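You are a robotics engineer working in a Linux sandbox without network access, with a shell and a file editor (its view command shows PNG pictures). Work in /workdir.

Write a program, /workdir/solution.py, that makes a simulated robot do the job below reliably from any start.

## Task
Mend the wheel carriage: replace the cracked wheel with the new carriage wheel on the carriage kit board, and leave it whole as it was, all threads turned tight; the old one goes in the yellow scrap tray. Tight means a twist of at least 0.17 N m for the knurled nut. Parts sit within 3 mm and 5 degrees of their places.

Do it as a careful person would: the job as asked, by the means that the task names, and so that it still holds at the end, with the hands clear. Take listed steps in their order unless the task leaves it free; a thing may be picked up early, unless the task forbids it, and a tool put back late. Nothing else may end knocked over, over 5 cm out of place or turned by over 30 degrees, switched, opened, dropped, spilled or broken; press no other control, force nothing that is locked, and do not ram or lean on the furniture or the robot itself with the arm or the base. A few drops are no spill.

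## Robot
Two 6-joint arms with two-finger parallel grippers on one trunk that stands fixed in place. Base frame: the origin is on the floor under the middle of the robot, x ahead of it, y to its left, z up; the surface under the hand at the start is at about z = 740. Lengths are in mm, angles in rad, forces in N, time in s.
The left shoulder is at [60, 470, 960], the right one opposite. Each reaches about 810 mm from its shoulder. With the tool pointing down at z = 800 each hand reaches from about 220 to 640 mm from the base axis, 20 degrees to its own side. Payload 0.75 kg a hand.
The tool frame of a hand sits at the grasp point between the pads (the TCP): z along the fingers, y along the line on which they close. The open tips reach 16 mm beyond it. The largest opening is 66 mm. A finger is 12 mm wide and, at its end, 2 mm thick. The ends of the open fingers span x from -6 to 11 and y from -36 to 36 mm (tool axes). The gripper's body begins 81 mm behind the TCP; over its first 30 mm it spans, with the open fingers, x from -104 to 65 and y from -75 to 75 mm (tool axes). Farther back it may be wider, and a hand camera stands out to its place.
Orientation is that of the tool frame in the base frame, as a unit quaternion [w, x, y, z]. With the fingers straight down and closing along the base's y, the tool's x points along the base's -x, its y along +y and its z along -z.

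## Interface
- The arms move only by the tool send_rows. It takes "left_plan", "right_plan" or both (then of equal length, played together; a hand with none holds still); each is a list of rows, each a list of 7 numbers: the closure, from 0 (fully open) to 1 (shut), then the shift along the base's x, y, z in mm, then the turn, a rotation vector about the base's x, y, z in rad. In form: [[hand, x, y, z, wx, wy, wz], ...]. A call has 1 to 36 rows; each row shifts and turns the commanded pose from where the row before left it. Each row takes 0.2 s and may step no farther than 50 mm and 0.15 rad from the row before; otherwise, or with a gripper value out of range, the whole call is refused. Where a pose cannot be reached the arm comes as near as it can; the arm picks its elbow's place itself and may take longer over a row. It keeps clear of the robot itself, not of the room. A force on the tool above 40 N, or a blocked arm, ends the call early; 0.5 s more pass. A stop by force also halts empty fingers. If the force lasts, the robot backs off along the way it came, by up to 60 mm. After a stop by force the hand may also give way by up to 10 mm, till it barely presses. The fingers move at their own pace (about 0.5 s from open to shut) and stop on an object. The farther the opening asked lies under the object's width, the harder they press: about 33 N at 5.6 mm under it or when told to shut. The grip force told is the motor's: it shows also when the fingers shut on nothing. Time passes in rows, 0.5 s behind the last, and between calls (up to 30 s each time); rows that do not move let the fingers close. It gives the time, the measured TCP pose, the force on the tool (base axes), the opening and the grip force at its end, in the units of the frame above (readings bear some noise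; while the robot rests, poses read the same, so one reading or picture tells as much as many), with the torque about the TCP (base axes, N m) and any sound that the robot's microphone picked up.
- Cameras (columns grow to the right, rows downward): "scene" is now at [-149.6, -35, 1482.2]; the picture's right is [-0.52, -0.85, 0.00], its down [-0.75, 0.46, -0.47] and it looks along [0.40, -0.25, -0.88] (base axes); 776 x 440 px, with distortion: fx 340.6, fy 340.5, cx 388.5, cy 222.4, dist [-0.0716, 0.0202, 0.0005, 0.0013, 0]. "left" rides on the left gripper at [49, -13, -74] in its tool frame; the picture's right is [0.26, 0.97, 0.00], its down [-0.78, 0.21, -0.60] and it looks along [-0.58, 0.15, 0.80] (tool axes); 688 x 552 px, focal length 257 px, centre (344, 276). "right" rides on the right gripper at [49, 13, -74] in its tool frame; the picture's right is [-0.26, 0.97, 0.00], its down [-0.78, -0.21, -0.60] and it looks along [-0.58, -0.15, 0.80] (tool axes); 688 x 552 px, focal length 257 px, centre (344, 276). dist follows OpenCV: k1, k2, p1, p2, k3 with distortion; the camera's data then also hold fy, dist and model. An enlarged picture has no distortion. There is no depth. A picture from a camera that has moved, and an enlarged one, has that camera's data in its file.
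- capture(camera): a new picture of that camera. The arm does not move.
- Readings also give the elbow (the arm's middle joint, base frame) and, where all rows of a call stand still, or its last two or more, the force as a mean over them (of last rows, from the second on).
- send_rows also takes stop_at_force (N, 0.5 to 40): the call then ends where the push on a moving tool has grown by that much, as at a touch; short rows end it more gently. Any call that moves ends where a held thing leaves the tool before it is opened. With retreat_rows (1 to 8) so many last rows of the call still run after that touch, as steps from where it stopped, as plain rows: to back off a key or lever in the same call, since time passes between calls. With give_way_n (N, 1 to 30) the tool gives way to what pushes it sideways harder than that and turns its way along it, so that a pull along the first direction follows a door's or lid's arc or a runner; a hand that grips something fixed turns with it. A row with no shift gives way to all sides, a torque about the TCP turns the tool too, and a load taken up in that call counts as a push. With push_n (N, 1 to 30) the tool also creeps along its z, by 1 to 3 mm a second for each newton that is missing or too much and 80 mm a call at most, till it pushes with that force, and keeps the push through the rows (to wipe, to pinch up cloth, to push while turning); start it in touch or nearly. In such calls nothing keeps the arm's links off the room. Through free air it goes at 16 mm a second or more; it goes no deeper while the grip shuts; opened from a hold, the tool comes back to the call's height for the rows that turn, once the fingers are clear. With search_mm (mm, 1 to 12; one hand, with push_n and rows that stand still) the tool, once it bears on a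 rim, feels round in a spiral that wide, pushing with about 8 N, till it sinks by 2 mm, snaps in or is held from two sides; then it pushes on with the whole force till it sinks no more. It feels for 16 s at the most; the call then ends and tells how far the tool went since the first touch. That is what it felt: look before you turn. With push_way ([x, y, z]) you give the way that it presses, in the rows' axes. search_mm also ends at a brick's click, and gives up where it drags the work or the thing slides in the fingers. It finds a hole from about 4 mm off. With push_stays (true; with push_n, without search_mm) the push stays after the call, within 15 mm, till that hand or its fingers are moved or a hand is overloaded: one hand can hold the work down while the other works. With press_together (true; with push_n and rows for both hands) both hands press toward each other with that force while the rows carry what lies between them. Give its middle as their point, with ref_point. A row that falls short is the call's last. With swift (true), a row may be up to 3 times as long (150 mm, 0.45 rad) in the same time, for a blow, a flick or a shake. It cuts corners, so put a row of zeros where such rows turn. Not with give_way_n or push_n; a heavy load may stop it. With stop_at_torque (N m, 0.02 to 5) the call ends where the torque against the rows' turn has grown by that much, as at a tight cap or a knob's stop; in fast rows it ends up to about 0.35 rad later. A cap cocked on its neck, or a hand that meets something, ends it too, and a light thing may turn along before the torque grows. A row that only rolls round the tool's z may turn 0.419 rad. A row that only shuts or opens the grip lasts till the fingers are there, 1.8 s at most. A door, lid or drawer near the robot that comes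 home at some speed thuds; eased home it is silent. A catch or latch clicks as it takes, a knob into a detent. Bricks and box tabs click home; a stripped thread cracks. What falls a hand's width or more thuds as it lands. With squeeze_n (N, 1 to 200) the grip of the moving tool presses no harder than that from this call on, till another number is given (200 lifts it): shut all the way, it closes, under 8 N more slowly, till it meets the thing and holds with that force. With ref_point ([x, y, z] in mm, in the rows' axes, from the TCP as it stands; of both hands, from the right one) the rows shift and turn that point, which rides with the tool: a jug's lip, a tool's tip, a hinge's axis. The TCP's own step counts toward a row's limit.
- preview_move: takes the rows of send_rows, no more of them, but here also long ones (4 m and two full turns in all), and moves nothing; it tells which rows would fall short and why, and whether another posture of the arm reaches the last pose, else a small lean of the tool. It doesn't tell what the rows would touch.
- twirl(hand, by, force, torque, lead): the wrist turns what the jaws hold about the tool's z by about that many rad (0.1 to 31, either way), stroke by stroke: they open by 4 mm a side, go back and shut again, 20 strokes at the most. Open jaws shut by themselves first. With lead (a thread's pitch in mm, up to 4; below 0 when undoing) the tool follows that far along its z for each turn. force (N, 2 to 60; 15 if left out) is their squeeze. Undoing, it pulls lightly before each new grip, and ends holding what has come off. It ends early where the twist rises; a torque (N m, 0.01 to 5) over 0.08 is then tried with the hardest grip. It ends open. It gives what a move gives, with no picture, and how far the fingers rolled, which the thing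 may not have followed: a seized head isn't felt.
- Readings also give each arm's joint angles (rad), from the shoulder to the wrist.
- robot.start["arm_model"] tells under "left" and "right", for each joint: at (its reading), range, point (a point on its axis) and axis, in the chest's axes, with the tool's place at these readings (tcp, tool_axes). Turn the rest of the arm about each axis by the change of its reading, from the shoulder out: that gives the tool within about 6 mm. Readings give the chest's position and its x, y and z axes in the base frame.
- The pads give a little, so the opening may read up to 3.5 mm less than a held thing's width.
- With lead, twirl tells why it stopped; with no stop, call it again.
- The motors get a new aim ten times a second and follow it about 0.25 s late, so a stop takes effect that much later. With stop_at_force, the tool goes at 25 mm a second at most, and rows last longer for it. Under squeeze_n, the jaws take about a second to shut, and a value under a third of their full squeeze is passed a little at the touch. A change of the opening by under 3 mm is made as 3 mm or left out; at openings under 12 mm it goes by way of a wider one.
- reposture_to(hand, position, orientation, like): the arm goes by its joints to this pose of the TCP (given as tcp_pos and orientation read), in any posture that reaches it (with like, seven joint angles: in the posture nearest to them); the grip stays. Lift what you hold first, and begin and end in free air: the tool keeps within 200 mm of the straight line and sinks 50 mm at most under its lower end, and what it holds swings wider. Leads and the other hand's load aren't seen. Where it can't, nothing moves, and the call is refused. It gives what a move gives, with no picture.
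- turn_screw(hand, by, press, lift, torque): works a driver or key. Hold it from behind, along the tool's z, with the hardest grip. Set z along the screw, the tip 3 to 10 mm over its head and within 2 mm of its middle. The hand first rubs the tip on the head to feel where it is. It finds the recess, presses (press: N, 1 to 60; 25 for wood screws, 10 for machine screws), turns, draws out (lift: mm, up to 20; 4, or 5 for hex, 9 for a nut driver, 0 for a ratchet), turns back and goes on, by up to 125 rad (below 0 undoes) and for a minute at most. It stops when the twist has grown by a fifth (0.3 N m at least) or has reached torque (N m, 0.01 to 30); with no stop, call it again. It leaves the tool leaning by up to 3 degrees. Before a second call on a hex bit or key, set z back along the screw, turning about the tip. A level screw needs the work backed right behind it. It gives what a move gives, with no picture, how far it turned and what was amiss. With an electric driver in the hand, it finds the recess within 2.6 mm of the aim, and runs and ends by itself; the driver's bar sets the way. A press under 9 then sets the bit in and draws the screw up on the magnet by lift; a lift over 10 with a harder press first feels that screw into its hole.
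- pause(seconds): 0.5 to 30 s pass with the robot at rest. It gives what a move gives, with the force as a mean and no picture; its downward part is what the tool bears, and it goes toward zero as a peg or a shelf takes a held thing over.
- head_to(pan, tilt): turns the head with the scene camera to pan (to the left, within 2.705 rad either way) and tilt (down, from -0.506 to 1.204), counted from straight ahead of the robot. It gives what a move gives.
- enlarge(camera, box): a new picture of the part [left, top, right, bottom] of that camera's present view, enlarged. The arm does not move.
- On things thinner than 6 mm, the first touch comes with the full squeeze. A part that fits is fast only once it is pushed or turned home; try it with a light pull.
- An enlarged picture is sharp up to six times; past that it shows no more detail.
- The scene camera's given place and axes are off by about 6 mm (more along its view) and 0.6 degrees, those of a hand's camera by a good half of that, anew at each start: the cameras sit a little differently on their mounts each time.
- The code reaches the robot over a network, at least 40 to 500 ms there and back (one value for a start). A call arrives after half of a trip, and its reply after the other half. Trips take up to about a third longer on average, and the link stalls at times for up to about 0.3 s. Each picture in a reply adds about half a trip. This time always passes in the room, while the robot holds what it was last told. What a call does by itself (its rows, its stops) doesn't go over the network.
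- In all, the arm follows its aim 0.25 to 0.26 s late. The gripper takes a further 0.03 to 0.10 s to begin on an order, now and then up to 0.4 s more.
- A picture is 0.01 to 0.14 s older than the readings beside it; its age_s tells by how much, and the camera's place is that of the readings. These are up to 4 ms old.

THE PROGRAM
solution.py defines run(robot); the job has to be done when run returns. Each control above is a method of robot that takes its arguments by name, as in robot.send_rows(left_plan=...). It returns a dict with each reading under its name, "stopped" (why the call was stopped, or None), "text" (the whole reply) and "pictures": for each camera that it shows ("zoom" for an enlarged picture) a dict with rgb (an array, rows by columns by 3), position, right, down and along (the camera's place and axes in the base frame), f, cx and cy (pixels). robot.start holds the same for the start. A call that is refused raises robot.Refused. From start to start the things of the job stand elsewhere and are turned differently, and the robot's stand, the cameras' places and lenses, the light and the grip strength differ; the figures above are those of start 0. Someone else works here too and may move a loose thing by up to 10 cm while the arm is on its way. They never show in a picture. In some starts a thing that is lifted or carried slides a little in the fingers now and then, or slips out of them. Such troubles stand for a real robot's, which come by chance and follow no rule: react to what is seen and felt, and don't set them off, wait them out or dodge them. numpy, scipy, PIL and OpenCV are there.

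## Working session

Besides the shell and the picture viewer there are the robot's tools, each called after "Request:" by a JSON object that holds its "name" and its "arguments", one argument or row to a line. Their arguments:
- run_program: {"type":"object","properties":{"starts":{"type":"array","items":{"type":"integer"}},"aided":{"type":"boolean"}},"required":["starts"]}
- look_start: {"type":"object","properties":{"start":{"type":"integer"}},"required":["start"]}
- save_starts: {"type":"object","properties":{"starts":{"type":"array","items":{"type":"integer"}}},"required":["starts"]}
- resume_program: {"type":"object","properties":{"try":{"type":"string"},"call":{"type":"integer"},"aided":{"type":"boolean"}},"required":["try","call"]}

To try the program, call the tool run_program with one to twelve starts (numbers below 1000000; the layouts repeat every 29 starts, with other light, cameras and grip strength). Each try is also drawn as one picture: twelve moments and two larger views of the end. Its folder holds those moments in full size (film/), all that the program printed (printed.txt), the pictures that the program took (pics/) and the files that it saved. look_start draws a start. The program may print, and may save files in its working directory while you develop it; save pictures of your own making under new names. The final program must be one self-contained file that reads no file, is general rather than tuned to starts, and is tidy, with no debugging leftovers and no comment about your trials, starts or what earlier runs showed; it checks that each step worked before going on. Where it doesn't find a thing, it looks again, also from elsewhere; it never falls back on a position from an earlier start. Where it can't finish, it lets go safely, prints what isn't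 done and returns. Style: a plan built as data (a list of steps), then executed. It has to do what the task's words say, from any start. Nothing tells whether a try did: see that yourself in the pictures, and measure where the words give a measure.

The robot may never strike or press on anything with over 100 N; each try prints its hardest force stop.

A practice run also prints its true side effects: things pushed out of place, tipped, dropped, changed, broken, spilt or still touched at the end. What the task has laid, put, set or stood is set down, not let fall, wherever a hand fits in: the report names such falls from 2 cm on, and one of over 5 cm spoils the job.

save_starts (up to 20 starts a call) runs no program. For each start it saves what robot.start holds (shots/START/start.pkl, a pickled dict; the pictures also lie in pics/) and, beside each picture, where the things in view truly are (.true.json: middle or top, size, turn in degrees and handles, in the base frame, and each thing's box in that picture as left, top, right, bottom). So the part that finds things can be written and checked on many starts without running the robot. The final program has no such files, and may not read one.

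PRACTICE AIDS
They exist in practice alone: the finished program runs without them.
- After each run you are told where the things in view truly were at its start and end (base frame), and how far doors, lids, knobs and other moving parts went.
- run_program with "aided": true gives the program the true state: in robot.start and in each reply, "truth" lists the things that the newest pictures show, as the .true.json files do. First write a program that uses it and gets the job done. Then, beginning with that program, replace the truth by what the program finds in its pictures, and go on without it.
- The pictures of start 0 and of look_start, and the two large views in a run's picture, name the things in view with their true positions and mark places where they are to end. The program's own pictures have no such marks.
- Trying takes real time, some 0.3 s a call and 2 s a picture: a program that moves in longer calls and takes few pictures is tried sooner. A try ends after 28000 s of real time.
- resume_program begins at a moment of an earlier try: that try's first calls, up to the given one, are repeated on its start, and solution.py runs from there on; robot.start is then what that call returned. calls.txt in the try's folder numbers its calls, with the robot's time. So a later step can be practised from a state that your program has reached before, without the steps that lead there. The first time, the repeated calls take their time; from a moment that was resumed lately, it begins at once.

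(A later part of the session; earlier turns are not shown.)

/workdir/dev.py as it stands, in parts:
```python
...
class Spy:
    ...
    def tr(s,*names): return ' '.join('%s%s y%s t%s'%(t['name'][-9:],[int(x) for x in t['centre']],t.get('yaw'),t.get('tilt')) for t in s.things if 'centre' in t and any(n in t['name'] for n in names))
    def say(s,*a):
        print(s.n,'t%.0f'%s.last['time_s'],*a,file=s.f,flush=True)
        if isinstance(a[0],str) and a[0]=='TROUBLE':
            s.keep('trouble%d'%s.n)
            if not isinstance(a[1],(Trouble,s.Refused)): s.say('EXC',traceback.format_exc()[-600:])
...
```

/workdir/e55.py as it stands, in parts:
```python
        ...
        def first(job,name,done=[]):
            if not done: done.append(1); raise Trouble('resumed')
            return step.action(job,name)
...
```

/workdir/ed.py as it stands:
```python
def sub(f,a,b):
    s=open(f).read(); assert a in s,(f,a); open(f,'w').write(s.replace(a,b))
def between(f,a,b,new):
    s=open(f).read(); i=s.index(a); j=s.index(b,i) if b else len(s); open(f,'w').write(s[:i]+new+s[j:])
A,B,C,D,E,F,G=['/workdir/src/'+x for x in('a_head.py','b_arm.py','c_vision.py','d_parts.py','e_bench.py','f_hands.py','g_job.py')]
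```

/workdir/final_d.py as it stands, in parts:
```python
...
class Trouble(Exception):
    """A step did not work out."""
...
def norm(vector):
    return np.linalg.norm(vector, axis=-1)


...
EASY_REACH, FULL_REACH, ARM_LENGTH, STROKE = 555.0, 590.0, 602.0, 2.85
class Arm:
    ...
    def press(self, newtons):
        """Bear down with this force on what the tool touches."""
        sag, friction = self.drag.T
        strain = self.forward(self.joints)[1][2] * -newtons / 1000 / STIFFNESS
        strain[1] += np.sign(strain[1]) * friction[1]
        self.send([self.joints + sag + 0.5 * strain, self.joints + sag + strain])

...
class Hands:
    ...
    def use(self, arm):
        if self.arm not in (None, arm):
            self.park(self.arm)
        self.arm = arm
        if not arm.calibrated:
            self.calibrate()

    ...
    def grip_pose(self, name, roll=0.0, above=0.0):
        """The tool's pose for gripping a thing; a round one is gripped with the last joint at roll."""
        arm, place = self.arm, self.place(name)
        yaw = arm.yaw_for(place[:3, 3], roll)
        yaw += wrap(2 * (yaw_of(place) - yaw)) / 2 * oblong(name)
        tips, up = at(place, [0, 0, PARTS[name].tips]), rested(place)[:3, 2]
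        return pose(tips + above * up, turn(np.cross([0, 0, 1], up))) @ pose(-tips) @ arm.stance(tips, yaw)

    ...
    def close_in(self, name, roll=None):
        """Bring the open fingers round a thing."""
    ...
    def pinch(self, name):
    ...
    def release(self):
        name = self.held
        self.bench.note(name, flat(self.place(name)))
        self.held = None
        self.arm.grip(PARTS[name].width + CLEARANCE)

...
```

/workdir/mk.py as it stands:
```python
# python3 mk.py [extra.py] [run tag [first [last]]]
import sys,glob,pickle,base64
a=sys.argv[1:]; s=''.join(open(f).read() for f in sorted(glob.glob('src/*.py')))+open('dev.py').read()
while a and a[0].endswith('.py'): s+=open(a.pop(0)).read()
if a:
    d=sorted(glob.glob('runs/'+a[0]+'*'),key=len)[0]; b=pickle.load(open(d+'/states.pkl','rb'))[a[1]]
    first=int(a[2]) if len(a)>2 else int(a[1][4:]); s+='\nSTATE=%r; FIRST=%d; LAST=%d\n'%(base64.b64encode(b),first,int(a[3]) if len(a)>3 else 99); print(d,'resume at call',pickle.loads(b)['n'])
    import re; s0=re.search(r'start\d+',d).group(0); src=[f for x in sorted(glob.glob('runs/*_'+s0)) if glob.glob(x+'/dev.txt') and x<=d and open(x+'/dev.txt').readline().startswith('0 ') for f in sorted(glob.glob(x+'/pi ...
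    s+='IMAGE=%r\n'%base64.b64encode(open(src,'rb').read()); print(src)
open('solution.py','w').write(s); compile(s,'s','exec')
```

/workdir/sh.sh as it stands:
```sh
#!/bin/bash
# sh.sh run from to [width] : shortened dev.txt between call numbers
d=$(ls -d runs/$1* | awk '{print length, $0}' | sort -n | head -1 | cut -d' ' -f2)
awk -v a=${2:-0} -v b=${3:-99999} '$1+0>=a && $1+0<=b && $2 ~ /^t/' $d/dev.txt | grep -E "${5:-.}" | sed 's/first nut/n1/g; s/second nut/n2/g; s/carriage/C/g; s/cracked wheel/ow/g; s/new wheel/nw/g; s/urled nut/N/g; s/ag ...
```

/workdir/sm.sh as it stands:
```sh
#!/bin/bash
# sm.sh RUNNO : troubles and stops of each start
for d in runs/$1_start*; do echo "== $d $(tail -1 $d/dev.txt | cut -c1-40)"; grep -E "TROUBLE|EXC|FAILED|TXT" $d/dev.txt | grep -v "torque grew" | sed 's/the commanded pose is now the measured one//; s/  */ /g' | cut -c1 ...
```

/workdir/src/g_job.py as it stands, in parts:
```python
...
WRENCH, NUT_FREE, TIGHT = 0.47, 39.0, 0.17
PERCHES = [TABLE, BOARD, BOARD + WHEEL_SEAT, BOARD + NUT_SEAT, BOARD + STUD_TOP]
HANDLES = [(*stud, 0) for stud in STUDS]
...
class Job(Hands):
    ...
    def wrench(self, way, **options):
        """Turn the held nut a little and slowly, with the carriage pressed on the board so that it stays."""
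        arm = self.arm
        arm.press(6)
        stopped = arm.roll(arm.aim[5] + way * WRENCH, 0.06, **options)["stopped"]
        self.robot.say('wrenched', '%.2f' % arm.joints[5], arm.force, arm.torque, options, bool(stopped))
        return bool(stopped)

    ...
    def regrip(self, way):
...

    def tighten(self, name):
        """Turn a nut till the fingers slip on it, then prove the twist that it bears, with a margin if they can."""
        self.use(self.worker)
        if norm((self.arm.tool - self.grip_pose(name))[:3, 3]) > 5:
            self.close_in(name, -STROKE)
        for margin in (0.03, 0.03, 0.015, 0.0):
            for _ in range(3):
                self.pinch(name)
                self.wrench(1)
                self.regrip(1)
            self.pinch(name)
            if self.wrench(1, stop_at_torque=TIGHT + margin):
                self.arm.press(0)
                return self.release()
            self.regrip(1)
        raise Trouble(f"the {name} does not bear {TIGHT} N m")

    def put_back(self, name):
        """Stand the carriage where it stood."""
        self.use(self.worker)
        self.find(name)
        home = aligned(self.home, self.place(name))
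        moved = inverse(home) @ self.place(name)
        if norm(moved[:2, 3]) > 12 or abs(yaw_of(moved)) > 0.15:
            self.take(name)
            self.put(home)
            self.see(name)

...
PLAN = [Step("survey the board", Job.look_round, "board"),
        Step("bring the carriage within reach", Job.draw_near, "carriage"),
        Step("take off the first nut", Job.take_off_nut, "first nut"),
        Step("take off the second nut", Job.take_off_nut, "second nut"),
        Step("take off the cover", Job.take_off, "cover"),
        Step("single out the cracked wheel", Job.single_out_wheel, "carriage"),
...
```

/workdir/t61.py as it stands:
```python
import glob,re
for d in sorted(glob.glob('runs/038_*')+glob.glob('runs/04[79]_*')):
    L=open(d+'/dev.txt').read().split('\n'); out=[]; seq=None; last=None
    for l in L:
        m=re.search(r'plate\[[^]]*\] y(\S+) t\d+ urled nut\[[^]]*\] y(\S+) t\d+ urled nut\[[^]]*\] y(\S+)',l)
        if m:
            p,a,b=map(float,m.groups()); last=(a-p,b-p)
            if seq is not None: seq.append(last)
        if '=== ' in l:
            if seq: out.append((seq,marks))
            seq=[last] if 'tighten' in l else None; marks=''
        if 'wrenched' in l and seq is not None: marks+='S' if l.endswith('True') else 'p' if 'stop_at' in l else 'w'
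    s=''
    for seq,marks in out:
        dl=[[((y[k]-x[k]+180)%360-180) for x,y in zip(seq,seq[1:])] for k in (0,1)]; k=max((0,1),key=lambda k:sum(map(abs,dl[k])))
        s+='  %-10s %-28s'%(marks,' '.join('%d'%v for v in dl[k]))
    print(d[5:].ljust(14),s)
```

Request:
{"name": "run_program", "arguments": {
  "starts": [135,136,137,138,139,140,141,142,143,144,145,146],
  "aided": true
}}

```text
start 135: the program ran to its end; ended at 1026 s after 583 calls; force stops 0; side effects: none; picture: runs/057_start135/film.png
truly, at the start (base frame, mm): carriage plate middle [465.0, -57.0, 776.0], turned -105.0 degrees; carriage wheel middle [458.0, -222.0, 766.0], turned -86.0 degrees; carriage cover middle [465.0, -57.0, 789.0], turned -105.0 degrees; knurled nut middle [477.0, -10.0, 792.0], turned -105.0 degrees; knurled nut middle [453.0, -103.0, 792.0], turned -105.0 degrees; cracked wheel middle [446.0, -52.0, 772.0], turned -105.0 degrees; yellow scrap tray top [476.0, -292.0, 756.0], turned -84.0 degrees; scrap tray middle [476.0, -292.0, 765.0], turned -84.0 degrees; carriage kit board middle [489.0, -79.0, 752.0], turned -86.0 degrees
truly, at the end (base frame, mm): carriage plate middle [465.0, -59.0, 776.0], turned -104.0 degrees; carriage wheel middle [477.0, -83.0, 772.0], turned -104.0 degrees; carriage wheel middle [446.0, -55.0, 773.0], turned -117.0 degrees; carriage cover middle [465.0, -60.0, 789.0], turned -105.0 degrees; knurled nut middle [477.0, -13.0, 792.0], turned -3.0 degrees; knurled nut middle [453.0, -106.0, 792.0], turned 8.0 degrees; cracked wheel middle [469.0, -296.0, 761.0], turned -127.0 degrees; yellow scrap tray top [476.0, -292.0, 756.0], turned -84.0 degrees; scrap tray middle [476.0, -292.0, 765.0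], turned -84.0 degrees; solder station middle [8.0, -740.0, 918.0], turned 90.0 degrees

start 136: the program ran to its end; ended at 1275 s after 662 calls; force stops 0; side effects: none; picture: runs/057_start136/film.png
truly, at the start (base frame, mm): carriage plate middle [412.0, 6.0, 776.0], turned -48.0 degrees; carriage wheel middle [374.0, -194.0, 766.0], turned -87.0 degrees; carriage cover middle [412.0, 6.0, 789.0], turned -48.0 degrees; knurled nut middle [380.0, 42.0, 792.0], turned -48.0 degrees; knurled nut middle [444.0, -29.0, 792.0], turned -48.0 degrees; cracked wheel middle [398.0, -6.0, 772.0], turned -48.0 degrees; yellow scrap tray top [504.0, -129.0, 756.0], turned -114.0 degrees; scrap tray middle [504.0, -129.0, 765.0], turned -114.0 degrees; carriage kit board middle [407.0, -52.0, 752.0], turned -87.0 degrees; leaflet middle [721.0, -34.0, 873.0], turned -94.0 degrees
truly, at the end (base frame, mm): carriage plate middle [412.0, 8.0, 776.0], turned -48.0 degrees; carriage wheel middle [412.0, 35.0, 772.0], turned -48.0 degrees; carriage wheel middle [439.0, 5.0, 772.0], turned -49.0 degrees; carriage wheel middle [398.0, -5.0, 773.0], turned -86.0 degrees; carriage cover middle [412.0, 8.0, 789.0], turned -49.0 degrees; knurled nut middle [380.0, 44.0, 792.0], turned 39.0 degrees; knurled nut middle [443.0, -28.0, 792.0], turned 38.0 degrees; cracked wheel middle [499.0, -136.0, 761.0], turned -83.0 degrees; yellow scrap tray top [504.0, -129.0, 756.0], turned -114.0 degrees; scrap tray middle [504.0, -129.0, 765.0], turned -114.0 degrees
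Trying to put the first nut back: the first nut is not where it should be

start 137: the program ran to its end; ended at 1173 s after 653 calls; force stops 0; side effects: none; picture: runs/057_start137/film.png
truly, at the start (base frame, mm): carriage plate middle [420.0, -6.0, 776.0], turned -146.0 degrees; carriage wheel middle [413.0, -32.0, 772.0], turned -146.0 degrees; carriage wheel middle [332.0, -224.0, 766.0], turned -91.0 degrees; carriage cover middle [420.0, -6.0, 789.0], turned -146.0 degrees; knurled nut middle [459.0, 22.0, 792.0], turned -146.0 degrees; knurled nut middle [380.0, -33.0, 792.0], turned -146.0 degrees; cracked wheel middle [409.0, 10.0, 772.0], turned -146.0 degrees; yellow scrap tray top [324.0, -308.0, 756.0], turned -111.0 degrees; carriage kit board middle [375.0, -85.0, 752.0], turned -91.0 degrees; scrap tray middle [324.0, -308.0, 765.0], turned -111.0 degrees; leaflet middle [669.0, -65.0, 873.0], turned -80.0 degrees
truly, at the end (base frame, mm): carriage plate middle [419.0, -7.0, 776.0], turned -146.0 degrees; carriage wheel middle [446.0, -11.0, 772.0], turned -145.0 degrees; carriage wheel middle [413.0, -33.0, 772.0], turned -146.0 degrees; carriage wheel middle [409.0, 9.0, 772.0], turned -64.0 degrees; carriage cover middle [419.0, -6.0, 789.0], turned -145.0 degrees; knurled nut middle [459.0, 20.0, 792.0], turned -64.0 degrees; knurled nut middle [380.0, -34.0, 792.0], turned -77.0 degrees; cracked wheel middle [321.0, -311.0, 761.0], turned -167.0 degrees; yellow scrap tray top [325.0, -307.0, 756.0], turned -111.0 degrees; scrap tray middle [325.0, -307.0, 765.0], turned -111.0 degrees; carriage kit board middle [375.0, -85.0, 752.0], turned -91.0 degrees

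start 138: the program ran to its end; ended at 943 s after 599 calls; force stops 0; side effects: none; picture: runs/057_start138/film.png
truly, at the start (base frame, mm): carriage plate middle [413.0, -24.0, 776.0], turned -103.0 degrees; carriage wheel middle [368.0, -206.0, 766.0], turned -89.0 degrees; carriage cover middle [413.0, -24.0, 789.0], turned -103.0 degrees; knurled nut middle [423.0, 23.0, 792.0], turned -103.0 degrees; knurled nut middle [402.0, -71.0, 792.0], turned -103.0 degrees; cracked wheel middle [394.0, -20.0, 772.0], turned -103.0 degrees; yellow scrap tray top [484.0, -165.0, 756.0], turned 74.0 degrees; scrap tray middle [484.0, -165.0, 765.0], turned 74.0 degrees; carriage kit board middle [407.0, -65.0, 752.0], turned -89.0 degrees; leaflet middle [705.0, -76.0, 873.0], turned -79.0 degrees
truly, at the end (base frame, mm): carriage plate middle [415.0, -24.0, 776.0], turned -102.0 degrees; carriage wheel middle [429.0, -47.0, 772.0], turned -103.0 degrees; carriage wheel middle [397.0, -20.0, 773.0], turned -163.0 degrees; carriage cover middle [415.0, -24.0, 789.0], turned -103.0 degrees; knurled nut middle [426.0, 23.0, 792.0], turned 59.0 degrees; knurled nut middle [405.0, -71.0, 792.0], turned 6.0 degrees; cracked wheel middle [479.0, -169.0, 761.0], turned -121.0 degrees; yellow scrap tray top [484.0, -164.0, 756.0], turned 74.0 degrees; scrap tray middle [484.0, -164.0, 765.0], turned 74.0 degrees; carriage kit board middle [407.0, -65.0, 752.0], turned -89.0 degrees
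Trying to put the first nut back: the first nut is not where it should be

start 139: the program ran to its end; ended at 965 s after 597 calls; force stops 0; side effects: none; picture: runs/057_start139/film.png
truly, at the start (base frame, mm): carriage plate middle [436.0, -18.0, 776.0], turned -147.0 degrees; carriage wheel middle [463.0, -22.0, 772.0], turned -147.0 degrees; carriage wheel middle [429.0, -44.0, 772.0], turned -147.0 degrees; carriage wheel middle [375.0, -212.0, 766.0], turned -91.0 degrees; carriage cover middle [436.0, -18.0, 789.0], turned -147.0 degrees; knurled nut middle [476.0, 8.0, 792.0], turned -147.0 degrees; knurled nut middle [396.0, -45.0, 792.0], turned -147.0 degrees; yellow scrap tray top [472.0, -217.0, 756.0], turned -1.0 degrees; carriage kit board middle [417.0, -73.0, 752.0], turned -91.0 degrees; scrap tray middle [472.0, -217.0, 765.0], turned -1.0 degrees; leaflet middle [722.0, -97.0, 873.0], turned -90.0 degrees
truly, at the end (base frame, mm): carriage plate middle [437.0, -19.0, 776.0], turned -147.0 degrees; carriage wheel middle [463.0, -23.0, 772.0], turned -147.0 degrees; carriage wheel middle [430.0, -45.0, 772.0], turned -146.0 degrees; carriage wheel middle [426.0, -3.0, 773.0], turned -91.0 degrees; carriage cover middle [437.0, -19.0, 789.0], turned -147.0 degrees; knurled nut middle [477.0, 7.0, 792.0], turned -96.0 degrees; knurled nut middle [397.0, -45.0, 792.0], turned -55.0 degrees; cracked wheel middle [466.0, -221.0, 761.0], turned -171.0 degrees; yellow scrap tray top [472.0, -217.0, 756.0], turned -1.0 degrees; scrap tray middle [472.0, -217.0, 765.0], turned -1.0 degrees; carriage kit board middle [417.0, -73.0, 752.0], turned -91.0 degrees

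start 140: the program ran to its end; ended at 933 s after 582 calls; force stops 0; side effects: none; picture: runs/057_start140/film.png
truly, at the start (base frame, mm): carriage plate middle [367.0, -11.0, 776.0], turned -65.0 degrees; carriage wheel middle [401.0, -190.0, 766.0], turned -88.0 degrees; carriage cover middle [367.0, -11.0, 789.0], turned -65.0 degrees; knurled nut middle [347.0, 33.0, 792.0], turned -65.0 degrees; knurled nut middle [387.0, -54.0, 792.0], turned -65.0 degrees; cracked wheel middle [349.0, -18.0, 772.0], turned -65.0 degrees; yellow scrap tray top [535.0, -126.0, 756.0], turned 135.0 degrees; carriage kit board middle [436.0, -48.0, 752.0], turned -88.0 degrees; scrap tray middle [535.0, -126.0, 765.0], turned 135.0 degrees; leaflet middle [737.0, -49.0, 873.0], turned -88.0 degrees
truly, at the end (base frame, mm): carriage plate middle [367.0, -11.0, 776.0], turned -66.0 degrees; carriage wheel middle [350.0, -18.0, 772.0], turned -21.0 degrees; carriage cover middle [367.0, -11.0, 789.0], turned -66.0 degrees; knurled nut middle [348.0, 33.0, 792.0], turned 37.0 degrees; knurled nut middle [386.0, -55.0, 792.0], turned 42.0 degrees; cracked wheel middle [527.0, -133.0, 761.0], turned -91.0 degrees; yellow scrap tray top [535.0, -126.0, 756.0], turned 135.0 degrees

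start 141: the program ran to its end; ended at 1180 s after 640 calls; force stops 0; side effects: none; picture: runs/057_start141/film.png
truly, at the start (base frame, mm): carriage plate middle [379.0, 45.0, 776.0], turned -86.0 degrees; carriage wheel middle [406.0, -160.0, 766.0], turned -91.0 degrees; carriage cover middle [379.0, 45.0, 789.0], turned -86.0 degrees; knurled nut middle [375.0, 92.0, 792.0], turned -86.0 degrees; knurled nut middle [383.0, -3.0, 792.0], turned -86.0 degrees; cracked wheel middle [360.0, 43.0, 772.0], turned -86.0 degrees; yellow scrap tray top [512.0, -112.0, 756.0], turned 148.0 degrees; carriage kit board middle [450.0, -21.0, 752.0], turned -91.0 degrees; scrap tray middle [512.0, -112.0, 765.0], turned 148.0 degrees
truly, at the end (base frame, mm): carriage plate middle [380.0, 44.0, 776.0], turned -85.0 degrees; carriage wheel middle [361.0, 43.0, 772.0], turned -95.0 degrees; carriage cover middle [380.0, 45.0, 789.0], turned -86.0 degrees; knurled nut middle [376.0, 92.0, 792.0], turned -37.0 degrees; knurled nut middle [384.0, -3.0, 792.0], turned -42.0 degrees; cracked wheel middle [508.0, -117.0, 761.0], turned -98.0 degrees; yellow scrap tray top [514.0, -112.0, 756.0], turned 148.0 degrees

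start 142: the program ran to its end; ended at 1156 s after 595 calls; force stops 0; side effects: none; picture: runs/057_start142/film.png
truly, at the start (base frame, mm): carriage plate middle [376.0, -31.0, 776.0], turned -90.0 degrees; carriage wheel middle [359.0, -176.0, 766.0], turned -86.0 degrees; carriage cover middle [376.0, -31.0, 789.0], turned -90.0 degrees; knurled nut middle [376.0, 17.0, 792.0], turned -90.0 degrees; knurled nut middle [376.0, -79.0, 792.0], turned -90.0 degrees; cracked wheel middle [357.0, -31.0, 772.0], turned -90.0 degrees; yellow scrap tray top [477.0, -155.0, 756.0], turned -87.0 degrees; carriage kit board middle [390.0, -34.0, 752.0], turned -86.0 degrees; scrap tray middle [477.0, -155.0, 765.0], turned -87.0 degrees
truly, at the end (base frame, mm): carriage plate middle [379.0, -28.0, 776.0], turned -90.0 degrees; carriage wheel middle [397.0, -48.0, 772.0], turned -91.0 degrees; carriage wheel middle [360.0, -28.0, 773.0], turned -5.0 degrees; carriage cover middle [379.0, -27.0, 789.0], turned -91.0 degrees; knurled nut middle [379.0, 20.0, 792.0], turned 5.0 degrees; knurled nut middle [379.0, -76.0, 792.0], turned 21.0 degrees; cracked wheel middle [472.0, -161.0, 761.0], turned -110.0 degrees; yellow scrap tray top [477.0, -154.0, 756.0], turned -87.0 degrees; scrap tray middle [477.0, -154.0, 765.0], turned -87.0 degrees

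start 143: the program ran to its end; ended at 1092 s after 631 calls; force stops 0; side effects: none; picture: runs/057_start143/film.png
truly, at the start (base frame, mm): carriage plate middle [463.0, 62.0, 776.0], turned -45.0 degrees; carriage wheel middle [377.0, -184.0, 766.0], turned -89.0 degrees; carriage cover middle [463.0, 62.0, 789.0], turned -45.0 degrees; knurled nut middle [429.0, 96.0, 792.0], turned -45.0 degrees; knurled nut middle [497.0, 29.0, 792.0], turned -45.0 degrees; cracked wheel middle [450.0, 49.0, 772.0], turned -45.0 degrees; yellow scrap tray top [429.0, -95.0, 756.0], turned 23.0 degrees; carriage kit board middle [414.0, -44.0, 752.0], turned -89.0 degrees; scrap tray middle [429.0, -95.0, 765.0], turned 23.0 degrees; leaflet middle [706.0, -41.0, 873.0], turned -90.0 degrees
truly, at the end (base frame, mm): carriage plate middle [464.0, 61.0, 776.0], turned -45.0 degrees; carriage wheel middle [463.0, 88.0, 772.0], turned -46.0 degrees; carriage wheel middle [451.0, 48.0, 772.0], turned -42.0 degrees; carriage cover middle [465.0, 61.0, 789.0], turned -45.0 degrees; knurled nut middle [431.0, 95.0, 792.0], turned 44.0 degrees; knurled nut middle [498.0, 27.0, 792.0], turned 44.0 degrees; cracked wheel middle [424.0, -100.0, 761.0], turned -75.0 degrees; yellow scrap tray top [429.0, -95.0, 756.0], turned 23.0 degrees; scrap tray middle [429.0, -95.0, 765.0], turned 23.0 degrees

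start 144: the program ran to its end; ended at 953 s after 626 calls; force stops 0; side effects: none; picture: runs/057_start144/film.png
truly, at the start (base frame, mm): carriage plate middle [389.0, -55.0, 776.0], turned -123.0 degrees; carriage wheel middle [362.0, -151.0, 766.0], turned -88.0 degrees; carriage cover middle [389.0, -55.0, 789.0], turned -123.0 degrees; knurled nut middle [415.0, -15.0, 792.0], turned -123.0 degrees; knurled nut middle [363.0, -96.0, 792.0], turned -123.0 degrees; cracked wheel middle [373.0, -45.0, 772.0], turned -123.0 degrees; yellow scrap tray top [425.0, -244.0, 756.0], turned -88.0 degrees; scrap tray middle [425.0, -244.0, 765.0], turned -88.0 degrees; carriage kit board middle [398.0, -10.0, 752.0], turned -88.0 degrees; microfibre cloth middle [605.0, -609.0, 762.0], its own corners [[598.0, -582.0, 741.0], [566.0, -686.0, 741.0], [697.0, -631.0, 741.0], [665.0, -501.0, 741.0]], 21% lying open; leaflet middle [724.0, -24.0, 873.0], turned -86.0 degrees
truly, at the end (base frame, mm): carriage plate middle [388.0, -56.0, 776.0], turned -123.0 degrees; carriage wheel middle [414.0, -48.0, 772.0], turned -123.0 degrees; carriage wheel middle [393.0, -82.0, 772.0], turned -122.0 degrees; carriage wheel middle [373.0, -45.0, 773.0], turned -7.0 degrees; carriage cover middle [389.0, -56.0, 789.0], turned -123.0 degrees; knurled nut middle [414.0, -16.0, 792.0], turned -52.0 degrees; knurled nut middle [362.0, -96.0, 792.0], turned -17.0 degrees; cracked wheel middle [419.0, -247.0, 761.0], turned -147.0 degrees; yellow scrap tray top [425.0, -244.0, 756.0], turned -88.0 degrees; scrap tray middle [425.0, -244.0, 765.0], turned -88.0 degrees

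start 145: the program ran to its end; ended at 1119 s after 593 calls; force stops 0; side effects: none; picture: runs/057_start145/film.png
truly, at the start (base frame, mm): carriage plate middle [438.0, -22.0, 776.0], turned -51.0 degrees; carriage wheel middle [378.0, -207.0, 766.0], turned -88.0 degrees; carriage cover middle [438.0, -22.0, 789.0], turned -51.0 degrees; knurled nut middle [408.0, 16.0, 792.0], turned -51.0 degrees; knurled nut middle [468.0, -59.0, 792.0], turned -51.0 degrees; cracked wheel middle [423.0, -34.0, 772.0], turned -51.0 degrees; yellow scrap tray top [368.0, -298.0, 756.0], turned -124.0 degrees; carriage kit board middle [412.0, -65.0, 752.0], turned -88.0 degrees; scrap tray middle [368.0, -298.0, 765.0], turned -124.0 degrees; leaflet middle [725.0, 0.0, 873.0], turned -90.0 degrees
truly, at the end (base frame, mm): carriage plate middle [439.0, -23.0, 776.0], turned -51.0 degrees; carriage wheel middle [425.0, -35.0, 773.0], turned -140.0 degrees; carriage cover middle [439.0, -23.0, 789.0], turned -51.0 degrees; knurled nut middle [409.0, 14.0, 792.0], turned 39.0 degrees; knurled nut middle [470.0, -60.0, 792.0], turned 38.0 degrees; cracked wheel middle [365.0, -301.0, 761.0], turned -70.0 degrees; yellow scrap tray top [369.0, -298.0, 756.0], turned -124.0 degrees; scrap tray middle [369.0, -298.0, 765.0], turned -124.0 degrees; carriage kit board middle [412.0, -65.0, 752.0], turned -88.0 degrees

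start 146: the program ran to its end; ended at 1315 s after 707 calls; force stops 0; side effects: none; picture: runs/057_start146/film.png
truly, at the start (base frame, mm): carriage plate middle [435.0, 79.0, 776.0], turned -114.0 degrees; carriage wheel middle [470.0, -133.0, 766.0], turned -86.0 degrees; carriage cover middle [435.0, 79.0, 789.0], turned -114.0 degrees; knurled nut middle [455.0, 123.0, 792.0], turned -114.0 degrees; knurled nut middle [416.0, 35.0, 792.0], turned -114.0 degrees; cracked wheel middle [418.0, 86.0, 772.0], turned -114.0 degrees; yellow scrap tray top [536.0, -224.0, 756.0], turned -86.0 degrees; carriage kit board middle [501.0, 10.0, 752.0], turned -86.0 degrees; scrap tray middle [536.0, -224.0, 765.0], turned -86.0 degrees
truly, at the end (base frame, mm): carriage plate middle [435.0, 79.0, 776.0], turned -114.0 degrees; carriage wheel middle [418.0, 86.0, 772.0], turned 30.0 degrees; carriage cover middle [435.0, 78.0, 789.0], turned -114.0 degrees; knurled nut middle [455.0, 122.0, 792.0], turned -38.0 degrees; knurled nut middle [415.0, 35.0, 792.0], turned -34.0 degrees; cracked wheel middle [533.0, -225.0, 761.0], turned -141.0 degrees; yellow scrap tray top [537.0, -224.0, 756.0], turned -86.0 degrees; scrap tray middle [537.0, -224.0, 765.0], turned -86.0 degrees; solder station middle [8.0, -740.0, 918.0], turned 90.0 degrees
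```

```bash
cd /workdir; ./sm.sh 057 130 6; sed -i "s/glob.glob('runs\/038_\*')+glob.glob('runs\/04\[79\]_\*')/glob.glob('runs\/057_*')/" t61.py; python3 t61.py; for s in 136 138; do n=$(grep TROUBLE runs/057_start$s/dev.txt | head -1 | cut -d' ' -f1); ./sh.sh 057_start$s $((n-8)) $((n+22)) 170 | grep -v -E "spot (tray|C|n2)|pick (n2|nw)"; done
```

```text
== runs/057_start135 583 t1026 === end
== runs/057_start136 662 t1275 === end
373 t713 see FAILED first nut 0.00/0 [0. 0. 0.] [0. 0. 0.]
373 t713 TROUBLE the first nut is not where it should be
== runs/057_start137 653 t1173 === end
== runs/057_start138 599 t943 === end
304 t479 see FAILED first nut 0.04/3 [ 3.24 -2.45 0.1 ] [ 0. 0. -0.1]
304 t479 TROUBLE the first nut is not where it should be
== runs/057_start139 597 t965 === end
== runs/057_start140 582 t933 === end
== runs/057_start141 640 t1179 === end
== runs/057_start142 595 t1156 === end
== runs/057_start143 631 t1092 === end
== runs/057_start144 626 t953 === end
== runs/057_start145 593 t1119 === end
== runs/057_start146 707 t1314 === end
057_start135     wwwS       -11 0 -1                      wwwS       -15 -1 0                    
057_start136     wwwS       -6 0 -1                       wwwS       -5 0 -1                     
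057_start137     wwwS       -6 -1 0                       wwwS       -5 -5 -1                    
057_start138     wwwS       -12 0 0                       wwwS       -14 0 -1                    
057_start139     wwwS       -10 -3 -1                     wwwS       -9 0 0                      
057_start140     wwwS       -7 -3 -4                      wwwS       -6 0 0                      
057_start141     wwwS       -1 0 0                        wwwS       -8 -3 -15                   
057_start142     wwwS       -9 -2 0                       wwwS       -9 0 -6                     
057_start143     wwwS       -5 -3 0                       wwwS       -8 -1 -1                    
057_start144     wwwpwwwS   -11 1 -1 0 0 -1 0             wwwS       -2 -1 0                     
057_start145     wwwS       -11 0 0                       wwwS       -13 -4 0                    
057_start146     wwwS       -8 -3 -1                      wwwS       -8 0 -7                     
365 see cover 0.97/208 [-0.05 0. 0.12] [0.1 0.2 -0.]
365 lowered 30.05544404491809 [3. -3.5 -3.1]
368 see C 0.99/309 [0.05 -0.53 -0.66] [0.1 -0.1 -0.1] local [0. 0. 27.]
368 === step 9 put the n1 back
370 pick n1 1.00 [1. 1. 1.] 62 [335.98 174.54 754.83] moved [-0.91 -1.43 1.83] yaw 0.3
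370 pick n1 1.00 [1. 1. 1.] 62 [335.94 174.57 755.08] moved [-0.04 0.03 0.25] yaw 0.6
370 roll 0.0
373 see FAILED n1 0.00/0 [0. 0. 0.] [0. 0. 0.]
373 TROUBLE the n1 is not where it should be
378 spot n1 [('0.99', [426.0, 209.0]), ('0.63', [534.0, -266.0]), ('0.52', [538.0, -349.0])]
382 sight n1 [426. 209. 755.] [('0.98/60', [425.0, 206.0, 754.0])]
382 sight upended n1 [426. 209. 755.] []
384 pick C 0.66 [0.98 0.99 0.98] 323 [363.05 68.55 754.12] moved [-0.12 0.82 0.17] yaw -52.2
384 pick n1 0.19 [0. 0.] 0 [424.77 205.75 754.04] moved [0. 0. 0.] yaw 0.0
386 pick n1 1.00 [1. 1. 0.98] 62 [424.45 205.43 755.23] moved [-0.32 -0.32 1.19] yaw -0.2
386 pick n1 1.00 [1. 1. 0.98 1.] 63 [424.34 205.47 755.84] moved [-0.11 0.04 0.6] yaw -0.3
386 roll 0.0
390 see n1 1.00/87 [-1.04 2.5 -1.68] [-0. 0. -3.]
394 see n1 0.92/92 [-0.48 0.47 -0.27] [-0. -0. 1.6]
395 pinch n1 23.1 [0.47 0. 19.3]
296 see cover 0.98/224 [-0.12 0.08 0.14] [0.4 0.2 -0.]
296 lowered 26.543041180886007 [-2.4 -2.3 -1.9]
299 see C 0.98/300 [1.01 1.78 -0.48] [-0.2 -0.4 -0.1] local [0. 0. 27.]
299 === step 9 put the n1 back
301 pick n1 1.00 [1. 1. 1.] 57 [311.37 -161.01 753.56] moved [1.26 0.74 0.7] yaw 59.0
301 pick n1 1.00 [1. 1. 1.] 57 [311.28 -161.07 753.97] moved [-0.09 -0.05 0.41] yaw 59.4
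301 roll 0.0
304 see FAILED n1 0.04/3 [3.24 -2.45 0.1] [0. 0. -0.1]
304 TROUBLE the n1 is not where it should be
309 spot n1 [('1.00', [403.0, -160.0]), ('0.62', [517.0, -271.0]), ('0.51', [520.0, -354.0])]
313 sight n1 [403. -160. 754.] [('1.00/58', [409.0, -169.0, 754.0])]
313 sight upended n1 [403. -160. 754.] []
315 pick C 0.89 [0.99 0.99 0.99] 331 [371.51 -66.39 751.02] moved [0.35 0.42 -0.58] yaw -101.9
315 pick n1 1.00 [1. 1. 1.] 71 [408.95 -167.56 755.05] moved [-0.42 1.6 1.4] yaw 0.5
317 pick n1 1.00 [1. 1. 1.] 58 [409.37 -169.39 754.58] moved [0. -0.23 0.93] yaw -0.4
317 pick n1 1.00 [1. 1. 1.] 59 [409.13 -169.52 755.74] moved [-0.24 -0.12 1.16] yaw -0.1
317 roll 1.0
320 see n1 1.00/80 [-1.13 0.41 -1.34] [0.1 -0. -1.7]
322 see n1 0.94/85 [-0.47 -0.09 -0.26] [-0. -0.1 -0.8]
323 pinch n1 23.1 [0.99 0. 19.41]
325 see n1 0.95/61 [-0.05 0.04 0.26] [-0.1 -0. -0.5]
```

```bash
cd /workdir && for s in 141 142 146; do grep -A60 "step 12" runs/057_start$s/dev.txt | grep -E "wrenched|pinch|TXT|plate" | sed 's/urled nut/N/g; s/age plate/P/g; s/  */ /g' | cut -c1-170 | head -13; echo; done; grep -h TXT runs/057_*/dev.txt | sed 's/[0-9.-]\+/#/g; s/  */ /g' | cut -c1-130 | sort | uniq -c | sort -rn | head; grep -h "wrenched" runs/057_*/dev.txt | grep '{}' | sed 's/.*\[\(.*\)\] {}.*/\1/' | awk '{v=$3<0?-$3:$3; print v}' | sort -n | awk '{a[NR]=$1} END{print NR,a[1],a[int(NR*.1)],a[int(NR*.5)],a[int(NR*.9)],a[NR-2],a[NR-1],a[NR]}'
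```

```text
574 t1076 pinch second nut 22.9 [-0. 0. 18.05]
576 t1079 wrenched -2.43 [ 0.7 -4.1 9.3] [ 0.11 -0.04 0.45] {} False
581 t1086 P[351, 48, 776] y-77.0 t0 N[340, 95, 792] y-28.0 t0 N[362, 1, 792] y-16.0 t0
582 t1087 pinch second nut 22.9 [ 0.07 0. 18.13]
584 t1091 wrenched -2.39 [ 0.3 -1.3 7.4] [ 0.1 -0.08 0.44] {} False
589 t1097 P[351, 48, 776] y-77.0 t0 N[341, 95, 792] y-29.0 t0 N[362, 1, 792] y-19.0 t0
590 t1098 pinch second nut 22.9 [ 0.48 0. 15.36]
592 t1101 wrenched -2.39 [-2.5 3.6 10.6] [-0.1 -0.27 0.45] {} False
597 t1107 P[353, 49, 776] y-79.0 t0 N[344, 96, 792] y-31.0 t0 N[362, 2, 792] y-36.0 t0
598 t1108 pinch second nut 23.2 [-0.32 0. 16.76]
600 t1112 TXT send_rows stopped in row 8 (left hand): the torque grew by the amount asked; the commanded pose is now the measured one
600 t1112 wrenched -2.48 [ 2.1 -2. 0.1] [ 0.09 -0.09 -0.28] {'stop_at_torque': 0.2} True
617 t1142 pinch carriage 13.3 [ 0.22 0. 52.09]

535 t1059 pinch second nut 22.8 [-0.23 0. 18.81]
537 t1063 wrenched -2.35 [0.9 0.5 9.4] [-0.15 0.08 0.41] {} False
542 t1069 P[341, -51, 776] y-111.0 t0 N[358, -6, 792] y-15.0 t0 N[324, -96, 792] y6.0 t0
543 t1071 pinch second nut 22.8 [ 0.2 0. 19.24]
545 t1074 wrenched -2.39 [ 3.3 3.6 12.1] [-0.05 0.13 0.32] {} False
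550 t1081 P[341, -51, 776] y-111.0 t0 N[358, -6, 792] y-15.0 t0 N[324, -96, 792] y6.0 t0
551 t1082 pinch second nut 22.8 [ 0.13 0. 16.95]
553 t1086 wrenched -2.39 [-0.4 0.9 11.6] [0.07 0.19 0.36] {} False
558 t1092 P[341, -50, 776] y-111.0 t0 N[358, -5, 792] y-16.0 t0 N[323, -95, 792] y0.0 t0
559 t1094 pinch second nut 23.1 [-0.06 0. 19.86]
561 t1097 TXT send_rows stopped in row 4 (right hand): the torque grew by the amount asked; the commanded pose is now the measured one
561 t1097 wrenched -2.68 [-1.6 -3. -0.3] [ 0.13 -0.13 -0.22] {'stop_at_torque': 0.2} True
576 t1125 pinch carriage 13.3 [ 0.42 0. 52.11]

641 t1204 pinch second nut 23.2 [ 0.83 0. 19. ]
643 t1208 wrenched -2.37 [-1.7 0.7 7.7] [ 0.09 -0.09 0.33] {} False
648 t1214 P[422, 84, 776] y-116.0 t0 N[443, 127, 792] y-40.0 t0 N[401, 40, 792] y-29.0 t0
649 t1215 pinch second nut 23.1 [ 0.43 0. 17.7 ]
651 t1219 wrenched -2.39 [-4.6 3.8 7.2] [ 0.02 -0.26 0.36] {} False
656 t1225 P[422, 83, 776] y-116.0 t0 N[443, 127, 792] y-39.0 t0 N[401, 40, 792] y-29.0 t0
657 t1227 pinch second nut 23.1 [-0.03 0. 17.17]
659 t1230 wrenched -2.39 [ 0.9 -3. 12.9] [ 0.2 -0.03 0.33] {} False
664 t1237 P[422, 84, 776] y-116.0 t0 N[443, 127, 792] y-40.0 t0 N[401, 41, 792] y-36.0 t0
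665 t1238 pinch second nut 22.8 [-1.65 0. 18.35]
667 t1241 TXT send_rows stopped in row 3 (left hand): the torque grew by the amount asked; the commanded pose is now the measured one
667 t1241 wrenched -2.73 [-1.2 2.8 -0.4] [-0.12 -0.13 -0.26] {'stop_at_torque': 0.2} True
686 t1279 pinch carriage 13.2 [-0.39 0. 52.31]

     32 # t# TXT send_rows stopped in row # (right hand): the torque grew by the amount asked; the commanded pose is now the measured one
     16 # t# TXT send_rows stopped in row # (left hand): the torque grew by the amount asked; the commanded pose is now the measured one
99 0.03 0.11 0.29 0.41 0.44 0.45 0.45
```

```bash
cd /workdir && python3 - <<'E'
from ed import *
between(G,'    def tighten(self, name):','    def put_back','''    def tighten(self, name):
        """Twist a nut till it bears more than is asked; the margin shrinks as long as the fingers slip on it first."""
        self.use(self.worker)
        if norm((self.arm.tool - self.grip_pose(name))[:3, 3]) > 5:
            self.close_in(name, -STROKE)
        for margin in MARGINS:
            self.pinch(name)
            if self.wrench(1, stop_at_torque=TIGHT + margin):
                self.arm.press(0)
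                return self.release()
            self.regrip(1)
        raise Trouble(f"the {name} does not bear {TIGHT} N m")

''')
sub(G,'PERCHES = [','MARGINS = (0.13, 0.13, 0.1, 0.03, 0.03, 0.03, 0.015, 0.015, 0.0, 0.0)\nPERCHES = [')
E
cat > e58.py <<'E'

def extra(job):
    robot=job.robot; nut=PLAN[FIRST].thing
    job.close_in(nut,-STROKE); robot.say('AFTER',robot.tr('plate','nut'))
    for k in range(2):
        job.pinch(nut); job.wrench(1); job.regrip(1)
E
python3 mk.py e58.py 057_start141 step12 12 13
```

```text
runs/057_start141 resume at call 573
runs/057_start141/pics/005_zoom.png
```

```bash
cd /workdir && cat e54.py && sed -i 's/^SEED *= *[0-9]*/SEED=7/' e54.py && python3 mk.py e54.py && grep -n SEED e54.py
```

```text
def dropper(job,name,nth,frac):
    robot=job.robot; real=robot._r; st={'k':0}
    class Wrap:
        def __getattr__(s,a): return getattr(real,a)
        def send_rows(s,**k):
            key=[a for a in k if a.endswith('_plan')][0]; rows=k[key]
            if job.held==name and st['k']<nth and len(rows)>3 and rows[0][0]>0.99 and job.place(name)[2,3]>BOARD+8 and not job.bench.on_post(name,job.place(name)):
                st['k']+=1
                if st['k']==nth:
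                    cut=max(1,int((len(rows)-3)*frac))
                    real.send_rows(**{key:rows[:cut]}); robot.n+=1
                    real.send_rows(**{key:[[0.5,0,0,0,0,0,0]]*2+[[1,0,0,0,0,0,0]]}); robot.n+=1; robot.say('DROPPED',name)
                    return real.send_rows(**{key:rows[cut:]})
            return real.send_rows(**k)
    robot._r=Wrap()
def before(job,i):
    r=job.robot
    if 'real0' not in vars(r):
        r.real0=r._r; r.rng=np.random.default_rng(int(abs(r.start['left_tcp_pos'][0])*10)+SEED); r.todo=set(r.rng.choice([2,3,4,6,7,8,9,11],3,replace=False))
    r._r=r.real0
    if i in r.todo: dropper(job,PLAN[i].thing,int(r.rng.integers(1,3)),r.rng.uniform(0.1,1))
SEED=0
20:        r.real0=r._r; r.rng=np.random.default_rng(int(abs(r.start['left_tcp_pos'][0])*10)+SEED); r.todo=set(r.rng.choice([2,3,4,6,7,8,9,11],3,replace=False))
23:SEED=7
```

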